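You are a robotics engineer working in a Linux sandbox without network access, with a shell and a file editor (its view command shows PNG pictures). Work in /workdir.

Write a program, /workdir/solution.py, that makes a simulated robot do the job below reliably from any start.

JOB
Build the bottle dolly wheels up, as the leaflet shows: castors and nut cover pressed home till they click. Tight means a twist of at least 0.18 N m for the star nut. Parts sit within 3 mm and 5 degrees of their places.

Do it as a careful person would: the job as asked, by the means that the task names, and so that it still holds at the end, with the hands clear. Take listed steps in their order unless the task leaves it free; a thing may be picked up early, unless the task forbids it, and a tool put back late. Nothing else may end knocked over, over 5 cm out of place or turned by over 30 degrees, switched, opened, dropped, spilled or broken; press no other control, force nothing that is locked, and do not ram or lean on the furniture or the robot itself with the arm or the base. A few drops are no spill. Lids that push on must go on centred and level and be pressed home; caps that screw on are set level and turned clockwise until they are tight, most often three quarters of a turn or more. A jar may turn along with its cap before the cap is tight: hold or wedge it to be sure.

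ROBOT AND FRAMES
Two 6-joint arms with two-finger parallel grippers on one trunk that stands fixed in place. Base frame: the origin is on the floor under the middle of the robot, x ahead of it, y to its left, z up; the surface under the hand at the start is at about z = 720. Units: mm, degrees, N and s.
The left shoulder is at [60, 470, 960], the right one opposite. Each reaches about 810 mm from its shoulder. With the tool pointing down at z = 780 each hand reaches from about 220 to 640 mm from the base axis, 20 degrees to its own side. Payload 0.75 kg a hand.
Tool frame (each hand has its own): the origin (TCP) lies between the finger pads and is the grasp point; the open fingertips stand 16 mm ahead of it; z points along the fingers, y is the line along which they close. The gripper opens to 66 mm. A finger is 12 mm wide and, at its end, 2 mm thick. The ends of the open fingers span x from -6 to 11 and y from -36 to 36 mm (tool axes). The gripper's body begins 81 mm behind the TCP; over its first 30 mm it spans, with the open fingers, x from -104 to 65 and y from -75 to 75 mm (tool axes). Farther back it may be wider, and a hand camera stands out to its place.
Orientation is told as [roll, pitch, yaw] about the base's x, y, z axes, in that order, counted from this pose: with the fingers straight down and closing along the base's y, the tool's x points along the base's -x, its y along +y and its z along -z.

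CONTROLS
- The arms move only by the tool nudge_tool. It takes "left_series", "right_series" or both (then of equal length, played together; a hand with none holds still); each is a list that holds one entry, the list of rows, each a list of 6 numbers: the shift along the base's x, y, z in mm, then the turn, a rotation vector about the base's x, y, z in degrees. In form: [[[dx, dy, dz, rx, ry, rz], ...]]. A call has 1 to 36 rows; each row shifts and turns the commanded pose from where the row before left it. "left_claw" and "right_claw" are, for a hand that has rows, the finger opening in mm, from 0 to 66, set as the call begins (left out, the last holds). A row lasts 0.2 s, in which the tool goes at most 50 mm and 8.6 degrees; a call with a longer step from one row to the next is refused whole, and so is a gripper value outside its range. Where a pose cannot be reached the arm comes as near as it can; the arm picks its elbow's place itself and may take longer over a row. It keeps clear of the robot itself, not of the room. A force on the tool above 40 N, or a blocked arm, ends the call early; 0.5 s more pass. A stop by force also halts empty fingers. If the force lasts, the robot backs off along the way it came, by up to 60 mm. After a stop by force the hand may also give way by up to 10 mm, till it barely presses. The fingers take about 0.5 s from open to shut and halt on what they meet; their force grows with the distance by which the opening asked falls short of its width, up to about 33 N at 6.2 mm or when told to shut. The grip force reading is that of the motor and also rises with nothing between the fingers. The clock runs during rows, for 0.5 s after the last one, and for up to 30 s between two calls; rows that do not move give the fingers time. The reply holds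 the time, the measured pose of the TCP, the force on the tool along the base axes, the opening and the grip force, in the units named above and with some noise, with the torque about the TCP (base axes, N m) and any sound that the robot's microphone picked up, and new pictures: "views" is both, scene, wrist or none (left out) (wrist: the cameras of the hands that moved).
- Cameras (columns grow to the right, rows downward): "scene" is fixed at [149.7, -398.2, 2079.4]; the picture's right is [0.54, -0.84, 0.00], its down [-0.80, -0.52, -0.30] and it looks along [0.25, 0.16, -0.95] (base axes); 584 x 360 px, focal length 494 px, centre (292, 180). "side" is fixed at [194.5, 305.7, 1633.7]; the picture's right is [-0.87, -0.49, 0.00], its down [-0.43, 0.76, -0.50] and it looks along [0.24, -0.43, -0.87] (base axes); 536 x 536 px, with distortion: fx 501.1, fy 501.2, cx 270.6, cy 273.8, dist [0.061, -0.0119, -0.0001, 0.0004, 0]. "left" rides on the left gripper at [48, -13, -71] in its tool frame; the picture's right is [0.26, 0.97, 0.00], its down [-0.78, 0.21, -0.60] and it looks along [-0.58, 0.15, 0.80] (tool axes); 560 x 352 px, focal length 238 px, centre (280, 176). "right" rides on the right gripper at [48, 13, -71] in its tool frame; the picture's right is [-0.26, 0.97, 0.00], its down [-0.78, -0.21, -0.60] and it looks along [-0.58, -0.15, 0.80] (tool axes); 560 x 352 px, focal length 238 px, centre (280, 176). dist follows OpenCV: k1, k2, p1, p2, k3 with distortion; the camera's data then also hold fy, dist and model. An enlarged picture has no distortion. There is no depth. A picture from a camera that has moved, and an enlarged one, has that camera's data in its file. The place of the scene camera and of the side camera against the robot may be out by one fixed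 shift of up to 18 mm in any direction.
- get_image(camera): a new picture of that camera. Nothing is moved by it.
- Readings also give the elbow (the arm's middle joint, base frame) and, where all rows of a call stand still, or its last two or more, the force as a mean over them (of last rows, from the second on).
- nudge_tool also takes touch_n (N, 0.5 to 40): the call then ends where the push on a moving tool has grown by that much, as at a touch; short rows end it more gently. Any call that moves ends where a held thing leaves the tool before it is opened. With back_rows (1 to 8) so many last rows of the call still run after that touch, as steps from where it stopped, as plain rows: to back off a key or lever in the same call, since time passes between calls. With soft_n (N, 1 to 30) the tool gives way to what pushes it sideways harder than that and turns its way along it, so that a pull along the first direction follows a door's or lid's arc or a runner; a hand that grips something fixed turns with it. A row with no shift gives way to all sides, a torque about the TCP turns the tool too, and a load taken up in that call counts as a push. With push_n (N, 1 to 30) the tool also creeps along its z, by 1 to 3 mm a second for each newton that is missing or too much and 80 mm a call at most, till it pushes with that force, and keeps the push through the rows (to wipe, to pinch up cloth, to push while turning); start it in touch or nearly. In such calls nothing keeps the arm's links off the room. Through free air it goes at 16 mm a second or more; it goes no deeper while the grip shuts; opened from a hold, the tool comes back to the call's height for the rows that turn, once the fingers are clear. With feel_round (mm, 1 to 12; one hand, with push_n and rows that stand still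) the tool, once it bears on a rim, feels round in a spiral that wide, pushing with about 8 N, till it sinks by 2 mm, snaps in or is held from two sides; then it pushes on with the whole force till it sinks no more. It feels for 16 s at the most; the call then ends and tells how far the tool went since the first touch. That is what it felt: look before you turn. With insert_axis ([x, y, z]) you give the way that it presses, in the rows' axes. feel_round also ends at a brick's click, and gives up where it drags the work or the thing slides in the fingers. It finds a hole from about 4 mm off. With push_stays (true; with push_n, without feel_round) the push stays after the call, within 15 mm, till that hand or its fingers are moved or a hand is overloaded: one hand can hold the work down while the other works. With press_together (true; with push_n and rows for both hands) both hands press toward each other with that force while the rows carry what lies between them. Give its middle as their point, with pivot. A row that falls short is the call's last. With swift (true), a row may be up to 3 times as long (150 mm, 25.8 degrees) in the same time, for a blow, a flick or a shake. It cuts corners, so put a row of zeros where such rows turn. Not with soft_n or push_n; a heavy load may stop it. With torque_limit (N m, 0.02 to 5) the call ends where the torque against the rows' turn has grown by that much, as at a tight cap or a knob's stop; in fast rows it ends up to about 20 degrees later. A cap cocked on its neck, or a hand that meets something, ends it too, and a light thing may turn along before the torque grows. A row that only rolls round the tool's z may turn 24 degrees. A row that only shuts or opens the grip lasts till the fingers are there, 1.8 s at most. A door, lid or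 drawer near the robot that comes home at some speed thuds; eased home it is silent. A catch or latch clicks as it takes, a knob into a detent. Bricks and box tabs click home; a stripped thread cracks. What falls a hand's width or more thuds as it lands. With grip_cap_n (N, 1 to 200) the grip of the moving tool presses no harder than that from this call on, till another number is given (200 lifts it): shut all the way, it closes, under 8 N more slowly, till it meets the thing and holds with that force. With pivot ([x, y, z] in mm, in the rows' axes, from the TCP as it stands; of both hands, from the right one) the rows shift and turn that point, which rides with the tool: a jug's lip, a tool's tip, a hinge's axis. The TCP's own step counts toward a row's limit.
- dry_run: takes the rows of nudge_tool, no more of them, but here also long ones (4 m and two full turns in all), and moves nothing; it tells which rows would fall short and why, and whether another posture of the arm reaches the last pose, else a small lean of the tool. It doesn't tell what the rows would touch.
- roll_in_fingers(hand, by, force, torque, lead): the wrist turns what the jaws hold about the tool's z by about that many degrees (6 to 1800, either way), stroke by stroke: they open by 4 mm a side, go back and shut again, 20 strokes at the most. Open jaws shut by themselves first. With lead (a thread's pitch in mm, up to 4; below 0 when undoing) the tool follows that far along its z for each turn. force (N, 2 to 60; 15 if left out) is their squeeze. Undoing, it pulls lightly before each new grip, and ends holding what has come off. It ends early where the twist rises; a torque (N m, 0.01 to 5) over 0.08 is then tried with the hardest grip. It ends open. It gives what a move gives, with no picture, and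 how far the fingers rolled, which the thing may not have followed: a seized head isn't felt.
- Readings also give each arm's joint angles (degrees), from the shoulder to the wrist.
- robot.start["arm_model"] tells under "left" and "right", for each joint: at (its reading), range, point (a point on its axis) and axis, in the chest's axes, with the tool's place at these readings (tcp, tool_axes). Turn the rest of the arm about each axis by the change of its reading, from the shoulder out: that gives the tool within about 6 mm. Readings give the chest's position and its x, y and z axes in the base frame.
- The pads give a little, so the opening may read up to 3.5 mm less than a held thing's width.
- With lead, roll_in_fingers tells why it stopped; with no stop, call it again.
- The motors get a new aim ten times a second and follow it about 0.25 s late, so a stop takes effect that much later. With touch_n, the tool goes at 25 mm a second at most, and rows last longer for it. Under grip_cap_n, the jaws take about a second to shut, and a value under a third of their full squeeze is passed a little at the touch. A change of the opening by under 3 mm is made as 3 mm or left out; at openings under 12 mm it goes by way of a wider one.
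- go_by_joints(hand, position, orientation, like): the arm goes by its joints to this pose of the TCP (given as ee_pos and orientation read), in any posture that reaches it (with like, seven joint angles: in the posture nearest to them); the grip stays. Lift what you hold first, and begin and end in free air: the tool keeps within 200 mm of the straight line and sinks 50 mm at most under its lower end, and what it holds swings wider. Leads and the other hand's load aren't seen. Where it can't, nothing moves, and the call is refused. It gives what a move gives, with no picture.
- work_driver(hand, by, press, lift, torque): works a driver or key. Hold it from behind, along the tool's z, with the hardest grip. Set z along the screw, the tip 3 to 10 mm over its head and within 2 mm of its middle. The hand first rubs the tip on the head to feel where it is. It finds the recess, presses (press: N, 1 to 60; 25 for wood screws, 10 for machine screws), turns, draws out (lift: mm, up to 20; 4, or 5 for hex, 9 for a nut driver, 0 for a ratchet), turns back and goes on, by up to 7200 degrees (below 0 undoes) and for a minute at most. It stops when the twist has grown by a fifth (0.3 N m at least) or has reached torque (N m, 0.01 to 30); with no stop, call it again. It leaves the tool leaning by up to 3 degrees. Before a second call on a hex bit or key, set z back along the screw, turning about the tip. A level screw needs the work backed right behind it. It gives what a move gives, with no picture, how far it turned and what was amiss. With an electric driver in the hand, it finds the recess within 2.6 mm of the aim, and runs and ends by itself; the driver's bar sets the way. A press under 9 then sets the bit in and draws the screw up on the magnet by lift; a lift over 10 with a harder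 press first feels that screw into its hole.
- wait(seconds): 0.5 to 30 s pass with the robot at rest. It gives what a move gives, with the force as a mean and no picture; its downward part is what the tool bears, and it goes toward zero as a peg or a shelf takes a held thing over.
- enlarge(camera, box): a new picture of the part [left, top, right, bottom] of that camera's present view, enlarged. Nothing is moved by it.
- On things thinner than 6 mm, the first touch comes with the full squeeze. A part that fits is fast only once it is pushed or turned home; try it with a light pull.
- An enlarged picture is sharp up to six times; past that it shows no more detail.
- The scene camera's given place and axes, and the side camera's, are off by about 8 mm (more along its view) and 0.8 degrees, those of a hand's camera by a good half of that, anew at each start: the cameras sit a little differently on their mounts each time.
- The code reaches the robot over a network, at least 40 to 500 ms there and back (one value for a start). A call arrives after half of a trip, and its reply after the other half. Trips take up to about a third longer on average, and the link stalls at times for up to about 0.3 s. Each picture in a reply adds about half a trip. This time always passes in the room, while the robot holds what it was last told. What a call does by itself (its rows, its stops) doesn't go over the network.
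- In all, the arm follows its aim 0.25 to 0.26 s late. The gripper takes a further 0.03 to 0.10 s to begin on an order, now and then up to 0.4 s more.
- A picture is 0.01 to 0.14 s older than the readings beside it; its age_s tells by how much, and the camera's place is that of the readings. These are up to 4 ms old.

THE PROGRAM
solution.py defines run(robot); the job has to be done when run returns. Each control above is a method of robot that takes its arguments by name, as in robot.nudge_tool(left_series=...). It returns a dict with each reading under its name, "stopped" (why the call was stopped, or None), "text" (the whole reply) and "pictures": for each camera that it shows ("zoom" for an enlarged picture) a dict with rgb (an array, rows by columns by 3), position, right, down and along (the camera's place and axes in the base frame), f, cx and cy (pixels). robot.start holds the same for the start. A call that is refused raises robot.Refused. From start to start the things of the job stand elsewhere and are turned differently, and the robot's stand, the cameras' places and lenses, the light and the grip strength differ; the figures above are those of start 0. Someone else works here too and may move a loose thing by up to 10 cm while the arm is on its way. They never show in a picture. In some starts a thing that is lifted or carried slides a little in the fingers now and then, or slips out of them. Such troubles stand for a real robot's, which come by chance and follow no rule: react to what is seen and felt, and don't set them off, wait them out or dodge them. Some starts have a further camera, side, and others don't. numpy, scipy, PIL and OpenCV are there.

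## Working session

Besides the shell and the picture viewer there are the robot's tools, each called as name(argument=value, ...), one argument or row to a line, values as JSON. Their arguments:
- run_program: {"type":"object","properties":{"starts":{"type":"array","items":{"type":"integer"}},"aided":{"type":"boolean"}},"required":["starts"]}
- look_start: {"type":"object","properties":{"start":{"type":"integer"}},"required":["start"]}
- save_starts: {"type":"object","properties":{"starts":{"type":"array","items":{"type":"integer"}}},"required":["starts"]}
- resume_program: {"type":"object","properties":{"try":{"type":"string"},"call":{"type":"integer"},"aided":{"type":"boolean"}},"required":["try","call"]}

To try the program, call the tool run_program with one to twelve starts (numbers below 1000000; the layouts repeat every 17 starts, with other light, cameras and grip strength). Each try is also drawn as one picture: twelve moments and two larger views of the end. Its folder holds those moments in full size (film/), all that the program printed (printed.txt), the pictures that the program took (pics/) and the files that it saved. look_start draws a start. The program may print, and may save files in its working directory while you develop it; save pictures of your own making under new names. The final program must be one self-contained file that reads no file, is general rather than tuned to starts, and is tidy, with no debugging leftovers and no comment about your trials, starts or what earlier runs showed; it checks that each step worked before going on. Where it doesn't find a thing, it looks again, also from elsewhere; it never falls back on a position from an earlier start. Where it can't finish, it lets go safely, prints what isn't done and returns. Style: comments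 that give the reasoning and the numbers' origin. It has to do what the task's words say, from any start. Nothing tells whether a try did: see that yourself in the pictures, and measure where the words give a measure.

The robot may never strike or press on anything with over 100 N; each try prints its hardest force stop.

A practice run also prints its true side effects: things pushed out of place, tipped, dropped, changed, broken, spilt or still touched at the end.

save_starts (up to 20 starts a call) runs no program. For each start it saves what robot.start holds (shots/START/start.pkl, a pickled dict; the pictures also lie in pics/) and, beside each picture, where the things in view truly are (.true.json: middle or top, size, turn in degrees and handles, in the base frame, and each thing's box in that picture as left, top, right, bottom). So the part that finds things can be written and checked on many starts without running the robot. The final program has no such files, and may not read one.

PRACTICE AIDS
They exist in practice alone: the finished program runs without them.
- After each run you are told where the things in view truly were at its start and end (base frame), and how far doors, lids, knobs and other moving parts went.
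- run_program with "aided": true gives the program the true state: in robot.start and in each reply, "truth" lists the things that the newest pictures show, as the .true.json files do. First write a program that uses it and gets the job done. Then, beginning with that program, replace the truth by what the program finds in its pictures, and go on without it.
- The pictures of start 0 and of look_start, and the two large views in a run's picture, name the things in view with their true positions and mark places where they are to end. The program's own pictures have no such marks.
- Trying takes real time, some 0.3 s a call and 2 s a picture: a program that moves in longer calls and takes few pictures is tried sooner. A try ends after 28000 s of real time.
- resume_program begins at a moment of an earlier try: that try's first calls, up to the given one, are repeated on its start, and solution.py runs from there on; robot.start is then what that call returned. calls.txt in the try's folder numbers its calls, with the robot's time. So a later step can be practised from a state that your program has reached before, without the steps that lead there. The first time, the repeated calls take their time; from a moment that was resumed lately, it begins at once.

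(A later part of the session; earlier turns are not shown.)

run_program(
  starts=[68,73,79,84,86,88,89,94,95,97,98,99],
  aided=true,
)

```text
start 68: the program ran to its end; ended at 1720 s after 1032 calls; force stops 0; side effects: none; picture: runs/047_start68/film.png
truly, at the start (base frame, mm): dolly hub middle [528.0, -112.0, 745.0], turned -108.0 degrees; dolly arm middle [408.0, 231.0, 736.0], turned -97.0 degrees; dolly arm middle [464.0, 225.0, 736.0], turned -97.0 degrees; dolly arm middle [520.0, 218.0, 736.0], turned -97.0 degrees; dolly arm middle [575.0, 212.0, 736.0], turned -97.0 degrees; dolly arm middle [631.0, 205.0, 736.0], turned -97.0 degrees; clamp plate middle [430.0, -355.0, 731.0], turned -90.0 degrees; star nut middle [395.0, -455.0, 734.0], turned -90.0 degrees; nut cover middle [465.0, -455.0, 729.0], turned -90.0 degrees; castor middle [543.0, -333.0, 755.0], turned 0.0 degrees; castor middle [530.0, -545.0, 734.0], turned -107.0 degrees; castor middle [543.0, -457.0, 755.0], turned 0.0 degrees; castor middle [693.0, -314.0, 734.0], turned -131.0 degrees; castor middle [640.0, -463.0, 755.0], turned 155.0 degrees; third castor wheel middle [550.0, -457.0, 778.0], turned to 0.0 degrees (shut 0.0, open 360.0); first castor wheel middle [550.0, -333.0, 778.0], turned to -0.0 degrees (shut 0.0, open 360.0)
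truly, at the end (base frame, mm): dolly hub middle [453.0, -71.0, 745.0], turned 52.0 degrees; dolly arm middle [482.0, 14.0, 733.0], turned 72.0 degrees; dolly arm middle [478.0, -156.0, 733.0], turned -74.0 degrees; dolly arm middle [542.0, -72.0, 733.0], turned 0.0 degrees; dolly arm middle [382.0, -17.0, 733.0], turned 144.0 degrees; dolly arm middle [380.0, -121.0, 733.0], turned -146.0 degrees; clamp plate middle [453.0, -71.0, 754.0], turned 88.0 degrees; star nut middle [453.0, -71.0, 772.0], turned 109.0 degrees; nut cover middle [453.0, -71.0, 783.0], turned 23.0 degrees; castor middle [594.0, -72.0, 759.0], turned 1.0 degrees; castor middle [337.0, -150.0, 759.0], turned -148.0 degrees; castor middle [492.0, -206.0, 759.0], turned -74.0 degrees; castor middle [340.0, 13.0, 759.0], turned 144.0 degrees; castor middle [498.0, 63.0, 759.0], turned 68.0 degrees
truly, parts that move: third castor wheel turns from 0 (shut) to 360 (open) degrees: 0 at the start, -0.2 to 0.6 on the way, 0.6 at the end; first castor wheel turns from 0 (shut) to 360 (open) degrees: -0 at the start, -0.3 to -0 on the way, -0.3 at the end; second castor wheel turns from 0 (shut) to 360 (open) degrees: 0 at the start, -13.7 to 1.6 on the way, -13.7 at the end; fourth castor wheel turns from 0 (shut) to 360 (open) degrees: -18.9 at the start, -19.1 to -18 on the way, -18 at the end; fifth castor wheel turns from 0 (shut) to 360 (open) degrees: -0.1 at the start, -0.1 to 3.2 on the way, 2.6 at the end
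The dolly is built.

start 73: the program ran to its end; ended at 779 s after 490 calls; force stops 0; side effects: none; picture: runs/047_start73/film.png
truly, at the start (base frame, mm): dolly hub middle [462.0, -37.0, 745.0], turned 20.0 degrees; dolly arm middle [341.0, 169.0, 736.0], turned -73.0 degrees; dolly arm middle [394.0, 185.0, 736.0], turned -73.0 degrees; dolly arm middle [448.0, 201.0, 736.0], turned -73.0 degrees; dolly arm middle [502.0, 217.0, 736.0], turned -73.0 degrees; dolly arm middle [555.0, 233.0, 736.0], turned -73.0 degrees; clamp plate middle [324.0, -252.0, 731.0], turned -98.0 degrees; star nut middle [258.0, -338.0, 734.0], turned 78.0 degrees; nut cover middle [345.0, -356.0, 729.0], turned -98.0 degrees; castor middle [439.0, -246.0, 755.0], turned -8.0 degrees; castor middle [584.0, -280.0, 734.0], turned -85.0 degrees; castor middle [421.0, -369.0, 755.0], turned -8.0 degrees; castor middle [504.0, -286.0, 755.0], turned -8.0 degrees; castor middle [523.0, -351.0, 755.0], turned 144.0 degrees; third castor wheel middle [428.0, -370.0, 778.0], turned to 0.0 degrees (shut 0.0, open 360.0); fifth castor wheel middle [519.0, -347.0, 778.0], turned to -0.0 degrees (shut 0.0, open 360.0)
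truly, at the end (base frame, mm): dolly hub middle [441.0, -65.0, 745.0], turned -5.0 degrees; dolly arm middle [345.0, 112.0, 737.0], turned -23.0 degrees; dolly arm middle [461.0, 169.0, 736.0], turned -59.0 degrees; dolly arm middle [507.0, 181.0, 736.0], turned -69.0 degrees; dolly arm middle [493.0, 87.0, 739.0], turned -30.0 degrees; dolly arm middle [451.0, 23.0, 739.0], turned 84.0 degrees; clamp plate middle [324.0, -252.0, 731.0], turned -98.0 degrees; star nut middle [258.0, -338.0, 734.0], turned 78.0 degrees; nut cover middle [345.0, -356.0, 729.0], turned -98.0 degrees; castor middle [439.0, -246.0, 755.0], turned -8.0 degrees; castor middle [584.0, -280.0, 734.0], turned -85.0 degrees; castor middle [421.0, -369.0, 755.0], turned -8.0 degrees; castor middle [504.0, -286.0, 755.0], turned -8.0 degrees; castor middle [523.0, -351.0, 755.0], turned 144.0 degrees; cabinet top panel middle [334.0, -865.0, 740.0], turned -94.0 degrees; third castor wheel middle [428.0, -370.0, 778.0], turned to 0.0 degrees (shut 0.0, open 360.0)
truly, parts that move: third castor wheel turns from 0 (shut) to 360 (open) degrees: 0 at the start, 0 to 0 on the way, 0 at the end; fifth castor wheel turns from 0 (shut) to 360 (open) degrees: -0 at the start, -0 to -0 on the way, -0 at the end; first castor wheel turns from 0 (shut) to 360 (open) degrees: -0 at the start, -0 to -0 on the way, -0 at the end; fourth castor wheel turns from 0 (shut) to 360 (open) degrees: 0 at the start, 0 to 0 on the way, 0 at the end
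Cannot finish: lost track of the arm
Not fitted: 5 x arm, 1 x clamp plate, 1 x star nut, 1 x nut cover, 5 x castor

start 79: the program ran to its end; ended at 1115 s after 753 calls; force stops 0; side effects: none; picture: runs/047_start79/film.png
truly, at the start (base frame, mm): dolly hub middle [529.0, 5.0, 745.0], turned -128.0 degrees; dolly arm middle [400.0, 242.0, 736.0], turned -91.0 degrees; dolly arm middle [456.0, 241.0, 736.0], turned -91.0 degrees; dolly arm middle [512.0, 240.0, 736.0], turned -91.0 degrees; dolly arm middle [568.0, 239.0, 736.0], turned -91.0 degrees; dolly arm middle [624.0, 239.0, 736.0], turned -91.0 degrees; clamp plate middle [397.0, -300.0, 731.0], turned -90.0 degrees; star nut middle [363.0, -401.0, 734.0], turned -90.0 degrees; nut cover middle [433.0, -400.0, 729.0], turned -90.0 degrees; castor middle [509.0, -277.0, 755.0], turned 0.0 degrees; castor middle [510.0, -339.0, 755.0], turned 0.0 degrees; castor middle [510.0, -401.0, 755.0], turned 0.0 degrees; castor middle [580.0, -308.0, 755.0], turned 0.0 degrees; castor middle [638.0, -365.0, 739.0], turned 18.0 degrees; first castor wheel middle [517.0, -277.0, 778.0], turned to 0.0 degrees (shut 0.0, open 360.0); second castor wheel middle [517.0, -339.0, 778.0], turned to 0.0 degrees (shut 0.0, open 360.0)
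truly, at the end (base frame, mm): dolly hub middle [427.0, -51.0, 745.0], turned -104.0 degrees; dolly arm middle [433.0, -140.0, 733.0], turned -86.0 degrees; dolly arm middle [513.0, -72.0, 733.0], turned -14.0 degrees; dolly arm middle [369.0, 16.0, 733.0], turned 130.0 degrees; dolly arm middle [472.0, 25.0, 733.0], turned 59.0 degrees; dolly arm middle [345.0, -85.0, 733.0], turned -157.0 degrees; clamp plate middle [426.0, -52.0, 754.0], turned 59.0 degrees; star nut middle [427.0, -51.0, 772.0], turned 115.0 degrees; nut cover middle [427.0, -51.0, 782.0], turned -27.0 degrees; castor middle [436.0, -191.0, 759.0], turned -87.0 degrees; castor middle [297.0, -106.0, 759.0], turned -158.0 degrees; castor middle [499.0, 69.0, 759.0], turned 61.0 degrees; castor middle [563.0, -85.0, 759.0], turned -12.0 degrees; castor middle [335.0, 56.0, 759.0], turned 133.0 degrees; cabinet top panel middle [434.0, -865.0, 740.0], turned -94.0 degrees
truly, parts that move: first castor wheel turns from 0 (shut) to 360 (open) degrees: 0 at the start, -0.2 to 0 on the way, -0.2 at the end; second castor wheel turns from 0 (shut) to 360 (open) degrees: 0 at the start, 0 to 0 on the way, -0 at the end; fourth castor wheel turns from 0 (shut) to 360 (open) degrees: 0 at the start, 0 to 0 on the way, -0 at the end; third castor wheel turns from 0 (shut) to 360 (open) degrees: -0 at the start, -0 to 0.1 on the way, 0.1 at the end; fifth castor wheel turns from 0 (shut) to 360 (open) degrees: 8 at the start, 8 to 16.4 on the way, 16.2 at the end
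The dolly is built.

start 84: the program ran to its end; ended at 1263 s after 819 calls; force stops 0; side effects: none; picture: runs/047_start84/film.png
truly, at the start (base frame, mm): dolly hub middle [559.0, -48.0, 745.0], turned 154.0 degrees; dolly arm middle [389.0, 227.0, 736.0], turned -91.0 degrees; dolly arm middle [444.0, 226.0, 736.0], turned -91.0 degrees; dolly arm middle [500.0, 224.0, 736.0], turned -91.0 degrees; dolly arm middle [556.0, 223.0, 736.0], turned -91.0 degrees; dolly arm middle [612.0, 222.0, 736.0], turned -91.0 degrees; clamp plate middle [453.0, -313.0, 731.0], turned 94.0 degrees; star nut middle [395.0, -423.0, 734.0], turned -90.0 degrees; nut cover middle [494.0, -416.0, 729.0], turned 82.0 degrees; castor middle [368.0, -361.0, 739.0], turned -20.0 degrees; castor middle [542.0, -362.0, 755.0], turned 0.0 degrees; castor middle [542.0, -424.0, 755.0], turned 0.0 degrees; castor middle [674.0, -306.0, 740.0], turned -59.0 degrees; castor middle [612.0, -393.0, 755.0], turned 0.0 degrees; first castor wheel middle [367.0, -384.0, 739.0], turned to 1.3 degrees (shut 0.0, open 360.0); second castor wheel middle [549.0, -362.0, 778.0], turned to -0.0 degrees (shut 0.0, open 360.0)
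truly, at the end (base frame, mm): dolly hub middle [464.0, -69.0, 745.0], turned 144.0 degrees; dolly arm middle [410.0, -140.0, 733.0], turned -127.0 degrees; dolly arm middle [548.0, -41.0, 733.0], turned 18.0 degrees; dolly arm middle [463.0, 20.0, 733.0], turned 91.0 degrees; dolly arm middle [516.0, -141.0, 733.0], turned -53.0 degrees; dolly arm middle [380.0, -40.0, 733.0], turned 160.0 degrees; clamp plate middle [464.0, -69.0, 754.0], turned -120.0 degrees; star nut middle [464.0, -69.0, 772.0], turned 23.0 degrees; nut cover middle [464.0, -69.0, 782.0], turned 165.0 degrees; castor middle [331.0, -22.0, 759.0], turned 160.0 degrees; castor middle [547.0, -182.0, 759.0], turned -52.0 degrees; castor middle [597.0, -25.0, 759.0], turned 19.0 degrees; castor middle [462.0, 72.0, 759.0], turned 90.0 degrees; castor middle [379.0, -181.0, 759.0], turned -128.0 degrees; cabinet top panel middle [434.0, -865.0, 740.0], turned -94.0 degrees
truly, parts that move: first castor wheel turns from 0 (shut) to 360 (open) degrees: 1.3 at the start, 1.3 to 2.3 on the way, 2.3 at the end; second castor wheel turns from 0 (shut) to 360 (open) degrees: -0 at the start, -0 to -0 on the way, 0 at the end; fourth castor wheel turns from 0 (shut) to 360 (open) degrees: -14.8 at the start, -15.4 to -14.4 on the way, -14.4 at the end; third castor wheel turns from 0 (shut) to 360 (open) degrees: -0 at the start, -0.5 to -0 on the way, -0.5 at the end; fifth castor wheel turns from 0 (shut) to 360 (open) degrees: -0 at the start, -0 to -0 on the way, 0 at the end
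The dolly is built.

start 86: the program ran to its end; ended at 1357 s after 770 calls; force stops 0; side effects: none; picture: runs/047_start86/film.png
truly, at the start (base frame, mm): dolly hub middle [400.0, -39.0, 745.0], turned 170.0 degrees; dolly arm middle [264.0, 284.0, 736.0], turned -105.0 degrees; dolly arm middle [318.0, 269.0, 736.0], turned -105.0 degrees; dolly arm middle [372.0, 255.0, 736.0], turned -105.0 degrees; dolly arm middle [426.0, 240.0, 736.0], turned -105.0 degrees; dolly arm middle [480.0, 226.0, 736.0], turned -105.0 degrees; clamp plate middle [254.0, -341.0, 731.0], turned -93.0 degrees; star nut middle [248.0, -438.0, 734.0], turned -86.0 degrees; nut cover middle [318.0, -434.0, 729.0], turned -86.0 degrees; castor middle [524.0, -253.0, 736.0], turned 48.0 degrees; castor middle [392.0, -369.0, 755.0], turned 4.0 degrees; castor middle [395.0, -431.0, 755.0], turned 4.0 degrees; castor middle [343.0, -324.0, 738.0], turned -170.0 degrees; castor middle [463.0, -396.0, 755.0], turned 4.0 degrees; second castor wheel middle [399.0, -368.0, 778.0], turned to -0.0 degrees (shut 0.0, open 360.0); fifth castor wheel middle [471.0, -395.0, 778.0], turned to -0.0 degrees (shut 0.0, open 360.0)
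truly, at the end (base frame, mm): dolly hub middle [373.0, -24.0, 745.0], turned 26.0 degrees; dolly arm middle [335.0, 56.0, 733.0], turned 116.0 degrees; dolly arm middle [286.0, -36.0, 733.0], turned -172.0 degrees; dolly arm middle [358.0, -111.0, 733.0], turned -101.0 degrees; dolly arm middle [437.0, 39.0, 733.0], turned 45.0 degrees; dolly arm middle [452.0, -65.0, 733.0], turned -27.0 degrees; clamp plate middle [373.0, -24.0, 754.0], turned -34.0 degrees; star nut middle [373.0, -24.0, 772.0], turned 123.0 degrees; nut cover middle [373.0, -24.0, 782.0], turned -17.0 degrees; castor middle [312.0, 103.0, 759.0], turned 116.0 degrees; castor middle [348.0, -162.0, 759.0], turned -102.0 degrees; castor middle [234.0, -42.0, 759.0], turned -173.0 degrees; castor middle [473.0, 76.0, 759.0], turned 45.0 degrees; castor middle [499.0, -88.0, 759.0], turned -26.0 degrees; cabinet top panel middle [284.0, -865.0, 740.0], turned -94.0 degrees; loose right pink cabinet door middle [642.0, 677.0, 855.0], turned 132.0 degrees
truly, parts that move: second castor wheel turns from 0 (shut) to 360 (open) degrees: -0 at the start, -0 to -0 on the way, 0 at the end; fifth castor wheel turns from 0 (shut) to 360 (open) degrees: -0 at the start, -0 to -0 on the way, -0 at the end; third castor wheel turns from 0 (shut) to 360 (open) degrees: -0 at the start, -0 to -0 on the way, 0 at the end; first castor wheel turns from 0 (shut) to 360 (open) degrees: 2.8 at the start, -4.9 to 2.8 on the way, -4.9 at the end; fourth castor wheel turns from 0 (shut) to 360 (open) degrees: 0 at the start, -1.7 to 2.8 on the way, -1.2 at the end
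The dolly is built.

start 88: the program ran to its end; ended at 1723 s after 879 calls; force stops 0; side effects: none; picture: runs/047_start88/film.png
truly, at the start (base frame, mm): dolly hub middle [405.0, -58.0, 745.0], turned 77.0 degrees; dolly arm middle [285.0, 234.0, 736.0], turned -86.0 degrees; dolly arm middle [341.0, 238.0, 736.0], turned -86.0 degrees; dolly arm middle [397.0, 242.0, 736.0], turned -86.0 degrees; dolly arm middle [452.0, 247.0, 736.0], turned -86.0 degrees; dolly arm middle [508.0, 251.0, 736.0], turned -86.0 degrees; clamp plate middle [309.0, -308.0, 731.0], turned -8.0 degrees; star nut middle [295.0, -405.0, 734.0], turned -90.0 degrees; nut cover middle [365.0, -405.0, 729.0], turned -90.0 degrees; castor middle [394.0, -324.0, 738.0], turned -34.0 degrees; castor middle [593.0, -304.0, 735.0], turned 114.0 degrees; castor middle [328.0, -495.0, 734.0], turned 141.0 degrees; castor middle [563.0, -226.0, 736.0], turned 137.0 degrees; castor middle [541.0, -418.0, 755.0], turned 154.0 degrees; first castor wheel middle [387.0, -347.0, 738.0], turned to 0.0 degrees (shut 0.0, open 360.0); castor tray middle [405.0, -345.0, 732.0], turned -90.0 degrees
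truly, at the end (base frame, mm): dolly hub middle [378.0, -34.0, 745.0], turned -166.0 degrees; dolly arm middle [467.0, -40.0, 733.0], turned -4.0 degrees; dolly arm middle [412.0, 48.0, 733.0], turned 67.0 degrees; dolly arm middle [311.0, 24.0, 733.0], turned 139.0 degrees; dolly arm middle [401.0, -120.0, 733.0], turned -75.0 degrees; dolly arm middle [304.0, -82.0, 733.0], turned -146.0 degrees; clamp plate middle [378.0, -34.0, 754.0], turned -41.0 degrees; star nut middle [378.0, -34.0, 772.0], turned 4.0 degrees; nut cover middle [378.0, -34.0, 782.0], turned -145.0 degrees; castor middle [272.0, 58.0, 759.0], turned 141.0 degrees; castor middle [432.0, 96.0, 759.0], turned 68.0 degrees; castor middle [519.0, -43.0, 759.0], turned -5.0 degrees; castor middle [414.0, -170.0, 759.0], turned -75.0 degrees; castor middle [260.0, -111.0, 759.0], turned -145.0 degrees; cabinet top panel middle [334.0, -865.0, 740.0], turned -94.0 degrees
truly, parts that move: first castor wheel turns from 0 (shut) to 360 (open) degrees: 0 at the start, 0 to 2.5 on the way, 2.3 at the end; third castor wheel turns from 0 (shut) to 360 (open) degrees: -4.2 at the start, -4.2 to -3.6 on the way, -3.6 at the end; fourth castor wheel turns from 0 (shut) to 360 (open) degrees: 3.1 at the start, 3.1 to 3.4 on the way, 3.4 at the end; second castor wheel turns from 0 (shut) to 360 (open) degrees: 23.4 at the start, 23.4 to 24.3 on the way, 24.3 at the end; fifth castor wheel turns from 0 (shut) to 360 (open) degrees: -0.4 at the start, -0.4 to -0.3 on the way, -0.3 at the end
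The dolly is built.

start 89: the program ran to its end; ended at 1182 s after 717 calls; force stops 0; side effects: none; picture: runs/047_start89/film.png
truly, at the start (base frame, mm): dolly hub middle [422.0, -16.0, 745.0], turned -73.0 degrees; dolly arm middle [308.0, 286.0, 736.0], turned -94.0 degrees; dolly arm middle [364.0, 282.0, 736.0], turned -94.0 degrees; dolly arm middle [420.0, 279.0, 736.0], turned -94.0 degrees; dolly arm middle [476.0, 275.0, 736.0], turned -94.0 degrees; dolly arm middle [532.0, 271.0, 736.0], turned -94.0 degrees; clamp plate middle [306.0, -299.0, 731.0], turned -126.0 degrees; star nut middle [293.0, -427.0, 734.0], turned -177.0 degrees; nut cover middle [350.0, -409.0, 729.0], turned -89.0 degrees; castor middle [538.0, -228.0, 742.0], turned 120.0 degrees; castor middle [426.0, -347.0, 755.0], turned 1.0 degrees; castor middle [528.0, -513.0, 735.0], turned -163.0 degrees; castor middle [525.0, -315.0, 753.0], turned -180.0 degrees; castor middle [563.0, -360.0, 736.0], turned -52.0 degrees; second castor wheel middle [433.0, -347.0, 778.0], turned to -0.0 degrees (shut 0.0, open 360.0); fourth castor wheel middle [513.0, -317.0, 773.0], turned to -0.0 degrees (shut 0.0, open 360.0)
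truly, at the end (base frame, mm): dolly hub middle [365.0, 1.0, 745.0], turned 158.0 degrees; dolly arm middle [344.0, 87.0, 733.0], turned 103.0 degrees; dolly arm middle [276.0, 7.0, 733.0], turned 175.0 degrees; dolly arm middle [331.0, -81.0, 733.0], turned -113.0 degrees; dolly arm middle [433.0, -55.0, 733.0], turned -39.0 degrees; dolly arm middle [440.0, 49.0, 733.0], turned 33.0 degrees; clamp plate middle [365.0, 1.0, 754.0], turned -32.0 degrees; star nut middle [365.0, 1.0, 772.0], turned -50.0 degrees; nut cover middle [365.0, 1.0, 782.0], turned 3.0 degrees; castor middle [332.0, 138.0, 759.0], turned 102.0 degrees; castor middle [474.0, -88.0, 759.0], turned -38.0 degrees; castor middle [225.0, 11.0, 759.0], turned 176.0 degrees; castor middle [311.0, -129.0, 759.0], turned -112.0 degrees; castor middle [483.0, 78.0, 759.0], turned 32.0 degrees; cabinet top panel middle [334.0, -865.0, 740.0], turned -94.0 degrees
truly, parts that move: second castor wheel turns from 0 (shut) to 360 (open) degrees: -0 at the start, -0 to -0 on the way, -0 at the end; fourth castor wheel turns from 0 (shut) to 360 (open) degrees: -0 at the start, -0 to -0 on the way, -0 at the end; third castor wheel turns from 0 (shut) to 360 (open) degrees: 2.9 at the start, 2.6 to 3.6 on the way, 3.5 at the end; first castor wheel turns from 0 (shut) to 360 (open) degrees: -6.5 at the start, -22.1 to -6.5 on the way, -21.4 at the end; fifth castor wheel turns from 0 (shut) to 360 (open) degrees: -28.4 at the start, -28.4 to -28 on the way, -28 at the end
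The dolly is built.

start 94: the program ran to its end; ended at 2310 s after 1536 calls; force stops 0; side effects: none; picture: runs/047_start94/film.png
truly, at the start (base frame, mm): dolly hub middle [562.0, -89.0, 745.0], turned -49.0 degrees; dolly arm middle [428.0, 228.0, 736.0], turned -84.0 degrees; dolly arm middle [484.0, 234.0, 736.0], turned -84.0 degrees; dolly arm middle [540.0, 239.0, 736.0], turned -84.0 degrees; dolly arm middle [595.0, 245.0, 736.0], turned -84.0 degrees; dolly arm middle [651.0, 250.0, 736.0], turned -84.0 degrees; clamp plate middle [430.0, -319.0, 731.0], turned -95.0 degrees; star nut middle [384.0, -429.0, 734.0], turned -16.0 degrees; nut cover middle [457.0, -437.0, 729.0], turned 34.0 degrees; castor middle [544.0, -307.0, 755.0], turned -5.0 degrees; castor middle [539.0, -369.0, 755.0], turned -5.0 degrees; castor middle [534.0, -430.0, 755.0], turned -5.0 degrees; castor middle [660.0, -312.0, 747.0], turned 178.0 degrees; castor middle [606.0, -406.0, 755.0], turned -5.0 degrees; second castor wheel middle [546.0, -369.0, 778.0], turned to 0.0 degrees (shut 0.0, open 360.0); third castor wheel middle [541.0, -431.0, 778.0], turned to 0.0 degrees (shut 0.0, open 360.0)
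truly, at the end (base frame, mm): dolly hub middle [442.0, -57.0, 745.0], turned -134.0 degrees; dolly arm middle [354.0, -45.0, 733.0], turned 173.0 degrees; dolly arm middle [507.0, -117.0, 733.0], turned -43.0 degrees; dolly arm middle [520.0, -14.0, 733.0], turned 30.0 degrees; dolly arm middle [428.0, 31.0, 733.0], turned 99.0 degrees; dolly arm middle [404.0, -137.0, 733.0], turned -115.0 degrees; clamp plate middle [442.0, -56.0, 754.0], turned 89.0 degrees; star nut middle [442.0, -57.0, 772.0], turned -175.0 degrees; nut cover middle [442.0, -57.0, 783.0], turned 111.0 degrees; castor middle [382.0, -184.0, 759.0], turned -115.0 degrees; castor middle [545.0, -152.0, 759.0], turned -42.0 degrees; castor middle [565.0, 12.0, 759.0], turned 31.0 degrees; castor middle [500.0, 225.0, 739.0], turned 107.0 degrees; castor middle [302.0, -39.0, 759.0], turned 172.0 degrees; cabinet top panel middle [434.0, -865.0, 740.0], turned -94.0 degrees
truly, parts that move: second castor wheel turns from 0 (shut) to 360 (open) degrees: 0 at the start, -0.3 to 0 on the way, -0.3 at the end; third castor wheel turns from 0 (shut) to 360 (open) degrees: 0 at the start, 0 to 0 on the way, 0 at the end; first castor wheel turns from 0 (shut) to 360 (open) degrees: -0 at the start, -0 to 0.5 on the way, 0.5 at the end; fourth castor wheel turns from 0 (shut) to 360 (open) degrees: -7 at the start, -132.7 to -6.9 on the way, -132.7 at the end; fifth castor wheel turns from 0 (shut) to 360 (open) degrees: 0 at the start, 0 to 0 on the way, 0 at the end
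Cannot finish: the castor would not go onto its seat
Not fitted: 1 x castor

start 95: the program ran to its end; ended at 1385 s after 888 calls; force stops 0; side effects: none; picture: runs/047_start95/film.png
truly, at the start (base frame, mm): dolly hub middle [444.0, -104.0, 745.0], turned 32.0 degrees; dolly arm middle [381.0, 135.0, 736.0], turned -81.0 degrees; dolly arm middle [436.0, 143.0, 736.0], turned -81.0 degrees; dolly arm middle [492.0, 152.0, 736.0], turned -81.0 degrees; dolly arm middle [547.0, 160.0, 736.0], turned -81.0 degrees; dolly arm middle [602.0, 169.0, 736.0], turned -81.0 degrees; clamp plate middle [380.0, -405.0, 731.0], turned -90.0 degrees; star nut middle [345.0, -505.0, 734.0], turned -90.0 degrees; nut cover middle [413.0, -492.0, 729.0], turned 71.0 degrees; castor middle [493.0, -383.0, 755.0], turned 0.0 degrees; castor middle [424.0, -309.0, 734.0], turned -113.0 degrees; castor middle [489.0, -586.0, 734.0], turned 52.0 degrees; castor middle [654.0, -367.0, 734.0], turned 13.0 degrees; castor middle [563.0, -476.0, 755.0], turned 0.0 degrees; first castor wheel middle [500.0, -383.0, 778.0], turned to 0.0 degrees (shut 0.0, open 360.0); second castor wheel middle [401.0, -307.0, 734.0], turned to 0.0 degrees (shut 0.0, open 360.0)
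truly, at the end (base frame, mm): dolly hub middle [446.0, -121.0, 745.0], turned 77.0 degrees; dolly arm middle [528.0, -86.0, 733.0], turned 23.0 degrees; dolly arm middle [360.0, -101.0, 733.0], turned 167.0 degrees; dolly arm middle [438.0, -32.0, 733.0], turned 95.0 degrees; dolly arm middle [504.0, -188.0, 733.0], turned -49.0 degrees; dolly arm middle [401.0, -197.0, 733.0], turned -120.0 degrees; clamp plate middle [447.0, -121.0, 754.0], turned 136.0 degrees; star nut middle [446.0, -121.0, 772.0], turned -140.0 degrees; nut cover middle [446.0, -121.0, 782.0], turned -125.0 degrees; castor middle [537.0, -227.0, 759.0], turned -50.0 degrees; castor middle [434.0, 20.0, 759.0], turned 94.0 degrees; castor middle [374.0, -241.0, 759.0], turned -121.0 degrees; castor middle [309.0, -89.0, 759.0], turned 165.0 degrees; castor middle [576.0, -65.0, 759.0], turned 24.0 degrees
truly, parts that move: first castor wheel turns from 0 (shut) to 360 (open) degrees: 0 at the start, 0 to 0 on the way, 0 at the end; second castor wheel turns from 0 (shut) to 360 (open) degrees: 0 at the start, 0 to 0.3 on the way, 0.3 at the end; third castor wheel turns from 0 (shut) to 360 (open) degrees: 0 at the start, -0.7 to 0 on the way, -0.7 at the end; fourth castor wheel turns from 0 (shut) to 360 (open) degrees: -30 at the start, -30 to -28.7 on the way, -28.7 at the end; fifth castor wheel turns from 0 (shut) to 360 (open) degrees: 0 at the start, 0 to 0 on the way, 0 at the end
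The dolly is built.

start 97: the program ran to its end; ended at 1856 s after 1028 calls; force stops 0; side effects: none; picture: runs/047_start97/film.png
truly, at the start (base frame, mm): dolly hub middle [290.0, -71.0, 745.0], turned -131.0 degrees; dolly arm middle [229.0, 232.0, 736.0], turned -106.0 degrees; dolly arm middle [282.0, 217.0, 736.0], turned -106.0 degrees; dolly arm middle [336.0, 201.0, 736.0], turned -106.0 degrees; dolly arm middle [390.0, 185.0, 736.0], turned -106.0 degrees; dolly arm middle [444.0, 170.0, 736.0], turned -106.0 degrees; clamp plate middle [234.0, -345.0, 731.0], turned -3.0 degrees; star nut middle [195.0, -455.0, 734.0], turned -90.0 degrees; nut cover middle [271.0, -430.0, 729.0], turned -60.0 degrees; castor middle [343.0, -333.0, 755.0], turned 0.0 degrees; castor middle [477.0, -456.0, 737.0], turned 157.0 degrees; castor middle [343.0, -457.0, 755.0], turned 0.0 degrees; castor middle [451.0, -307.0, 745.0], turned -50.0 degrees; castor middle [413.0, -426.0, 755.0], turned 0.0 degrees; fifth castor wheel middle [420.0, -426.0, 778.0], turned to -0.0 degrees (shut 0.0, open 360.0); third castor wheel middle [350.0, -457.0, 778.0], turned to -0.0 degrees (shut 0.0, open 360.0)
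truly, at the end (base frame, mm): dolly hub middle [363.0, -89.0, 745.0], turned 113.0 degrees; dolly arm middle [306.0, -21.0, 733.0], turned 130.0 degrees; dolly arm middle [282.0, -123.0, 733.0], turned -157.0 degrees; dolly arm middle [372.0, -177.0, 733.0], turned -84.0 degrees; dolly arm middle [409.0, -13.0, 733.0], turned 59.0 degrees; dolly arm middle [450.0, -108.0, 733.0], turned -12.0 degrees; clamp plate middle [363.0, -89.0, 754.0], turned 115.0 degrees; star nut middle [363.0, -89.0, 772.0], turned 104.0 degrees; nut cover middle [363.0, -89.0, 782.0], turned 45.0 degrees; castor middle [234.0, -143.0, 759.0], turned -159.0 degrees; castor middle [378.0, -229.0, 759.0], turned -82.0 degrees; castor middle [272.0, 18.0, 759.0], turned 129.0 degrees; castor middle [436.0, 32.0, 759.0], turned 58.0 degrees; castor middle [501.0, -119.0, 759.0], turned -12.0 degrees; loose right pink cabinet door middle [592.0, 627.0, 855.0], turned 132.0 degrees; castor tray middle [301.0, -397.0, 732.0], turned -90.0 degrees
truly, parts that move: fifth castor wheel turns from 0 (shut) to 360 (open) degrees: -0 at the start, -0.1 to -0 on the way, -0.1 at the end; third castor wheel turns from 0 (shut) to 360 (open) degrees: -0 at the start, -0.8 to -0 on the way, -0.8 at the end; first castor wheel turns from 0 (shut) to 360 (open) degrees: -0 at the start, -0 to 0.1 on the way, 0.1 at the end; fourth castor wheel turns from 0 (shut) to 360 (open) degrees: -5.3 at the start, -5.3 to -4 on the way, -4 at the end; second castor wheel turns from 0 (shut) to 360 (open) degrees: -10.8 at the start, -11.6 to -8.3 on the way, -10.5 at the end
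The dolly is built.

start 98: the program ran to its end; ended at 1321 s after 799 calls; force stops 0; side effects: none; picture: runs/047_start98/film.png
truly, at the start (base frame, mm): dolly hub middle [432.0, -49.0, 745.0], turned 16.0 degrees; dolly arm middle [334.0, 228.0, 736.0], turned -82.0 degrees; dolly arm middle [389.0, 236.0, 736.0], turned -82.0 degrees; dolly arm middle [445.0, 245.0, 736.0], turned -82.0 degrees; dolly arm middle [500.0, 253.0, 736.0], turned -82.0 degrees; dolly arm middle [555.0, 261.0, 736.0], turned -82.0 degrees; clamp plate middle [327.0, -296.0, 731.0], turned -96.0 degrees; star nut middle [281.0, -391.0, 734.0], turned -96.0 degrees; nut cover middle [376.0, -421.0, 729.0], turned -105.0 degrees; castor middle [441.0, -286.0, 755.0], turned -6.0 degrees; castor middle [541.0, -206.0, 734.0], turned -155.0 degrees; castor middle [428.0, -409.0, 755.0], turned -6.0 degrees; castor middle [579.0, -327.0, 734.0], turned 33.0 degrees; castor middle [625.0, -407.0, 735.0], turned 80.0 degrees; first castor wheel middle [448.0, -287.0, 778.0], turned to -0.0 degrees (shut 0.0, open 360.0); third castor wheel middle [435.0, -410.0, 778.0], turned to -0.0 degrees (shut 0.0, open 360.0)
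truly, at the end (base frame, mm): dolly hub middle [382.0, -38.0, 745.0], turned -112.0 degrees; dolly arm middle [334.0, 38.0, 733.0], turned 122.0 degrees; dolly arm middle [375.0, -126.0, 733.0], turned -94.0 degrees; dolly arm middle [296.0, -59.0, 733.0], turned -166.0 degrees; dolly arm middle [464.0, -70.0, 733.0], turned -20.0 degrees; dolly arm middle [437.0, 31.0, 733.0], turned 52.0 degrees; clamp plate middle [382.0, -38.0, 754.0], turned 15.0 degrees; star nut middle [382.0, -38.0, 772.0], turned 58.0 degrees; nut cover middle [382.0, -38.0, 782.0], turned 38.0 degrees; castor middle [513.0, -87.0, 759.0], turned -18.0 degrees; castor middle [245.0, -72.0, 759.0], turned -165.0 degrees; castor middle [371.0, -178.0, 759.0], turned -95.0 degrees; castor middle [470.0, 72.0, 759.0], turned 51.0 degrees; castor middle [307.0, 82.0, 759.0], turned 120.0 degrees; cabinet top panel middle [334.0, -865.0, 740.0], turned -94.0 degrees
truly, parts that move: first castor wheel turns from 0 (shut) to 360 (open) degrees: -0 at the start, -0.1 to -0 on the way, -0.1 at the end; third castor wheel turns from 0 (shut) to 360 (open) degrees: -0 at the start, -0.1 to -0 on the way, -0.1 at the end; second castor wheel turns from 0 (shut) to 360 (open) degrees: 0 at the start, -0.9 to 0 on the way, -0.9 at the end; fifth castor wheel turns from 0 (shut) to 360 (open) degrees: 41.4 at the start, 40 to 41.6 on the way, 40 at the end; fourth castor wheel turns from 0 (shut) to 360 (open) degrees: -6.7 at the start, -9.1 to -6.7 on the way, -9.1 at the end
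The dolly is built.

start 99: the program ran to its end; ended at 1278 s after 750 calls; force stops 0; side effects: none; picture: runs/047_start99/film.png
truly, at the start (base frame, mm): dolly hub middle [434.0, 57.0, 745.0], turned 112.0 degrees; dolly arm middle [340.0, 331.0, 736.0], turned -95.0 degrees; dolly arm middle [395.0, 326.0, 736.0], turned -95.0 degrees; dolly arm middle [451.0, 321.0, 736.0], turned -95.0 degrees; dolly arm middle [507.0, 316.0, 736.0], turned -95.0 degrees; dolly arm middle [563.0, 311.0, 736.0], turned -95.0 degrees; clamp plate middle [379.0, -236.0, 731.0], turned -91.0 degrees; star nut middle [343.0, -336.0, 734.0], turned -91.0 degrees; nut cover middle [430.0, -352.0, 729.0], turned 141.0 degrees; castor middle [492.0, -216.0, 755.0], turned -1.0 degrees; castor middle [491.0, -278.0, 755.0], turned -1.0 degrees; castor middle [490.0, -340.0, 755.0], turned -1.0 degrees; castor middle [562.0, -248.0, 755.0], turned -1.0 degrees; castor middle [561.0, -310.0, 755.0], turned -1.0 degrees; first castor wheel middle [500.0, -216.0, 778.0], turned to 0.0 degrees (shut 0.0, open 360.0); second castor wheel middle [499.0, -278.0, 778.0], turned to 0.0 degrees (shut 0.0, open 360.0)
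truly, at the end (base frame, mm): dolly hub middle [401.0, -14.0, 745.0], turned -129.0 degrees; dolly arm middle [471.0, -69.0, 733.0], turned -37.0 degrees; dolly arm middle [475.0, 35.0, 733.0], turned 34.0 degrees; dolly arm middle [371.0, -97.0, 733.0], turned -109.0 degrees; dolly arm middle [313.0, -9.0, 733.0], turned 177.0 degrees; dolly arm middle [379.0, 72.0, 733.0], turned 104.0 degrees; clamp plate middle [402.0, -14.0, 754.0], turned -140.0 degrees; star nut middle [401.0, -14.0, 772.0], turned -12.0 degrees; nut cover middle [401.0, -14.0, 782.0], turned 59.0 degrees; castor middle [261.0, -6.0, 759.0], turned 177.0 degrees; castor middle [513.0, -100.0, 759.0], turned -37.0 degrees; castor middle [366.0, 122.0, 759.0], turned 103.0 degrees; castor middle [519.0, 64.0, 759.0], turned 33.0 degrees; castor middle [354.0, -146.0, 759.0], turned -108.0 degrees; cabinet top panel middle [384.0, -815.0, 740.0], turned -94.0 degrees
truly, parts that move: first castor wheel turns from 0 (shut) to 360 (open) degrees: 0 at the start, -0.1 to 0 on the way, -0.1 at the end; second castor wheel turns from 0 (shut) to 360 (open) degrees: 0 at the start, -1 to 0 on the way, -1 at the end; fourth castor wheel turns from 0 (shut) to 360 (open) degrees: 0 at the start, -0.3 to 0 on the way, -0.3 at the end; third castor wheel turns from 0 (shut) to 360 (open) degrees: 0 at the start, 0 to 0 on the way, -0 at the end; fifth castor wheel turns from 0 (shut) to 360 (open) degrees: -0 at the start, -0 to -0 on the way, -0 at the end
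The dolly is built.
```

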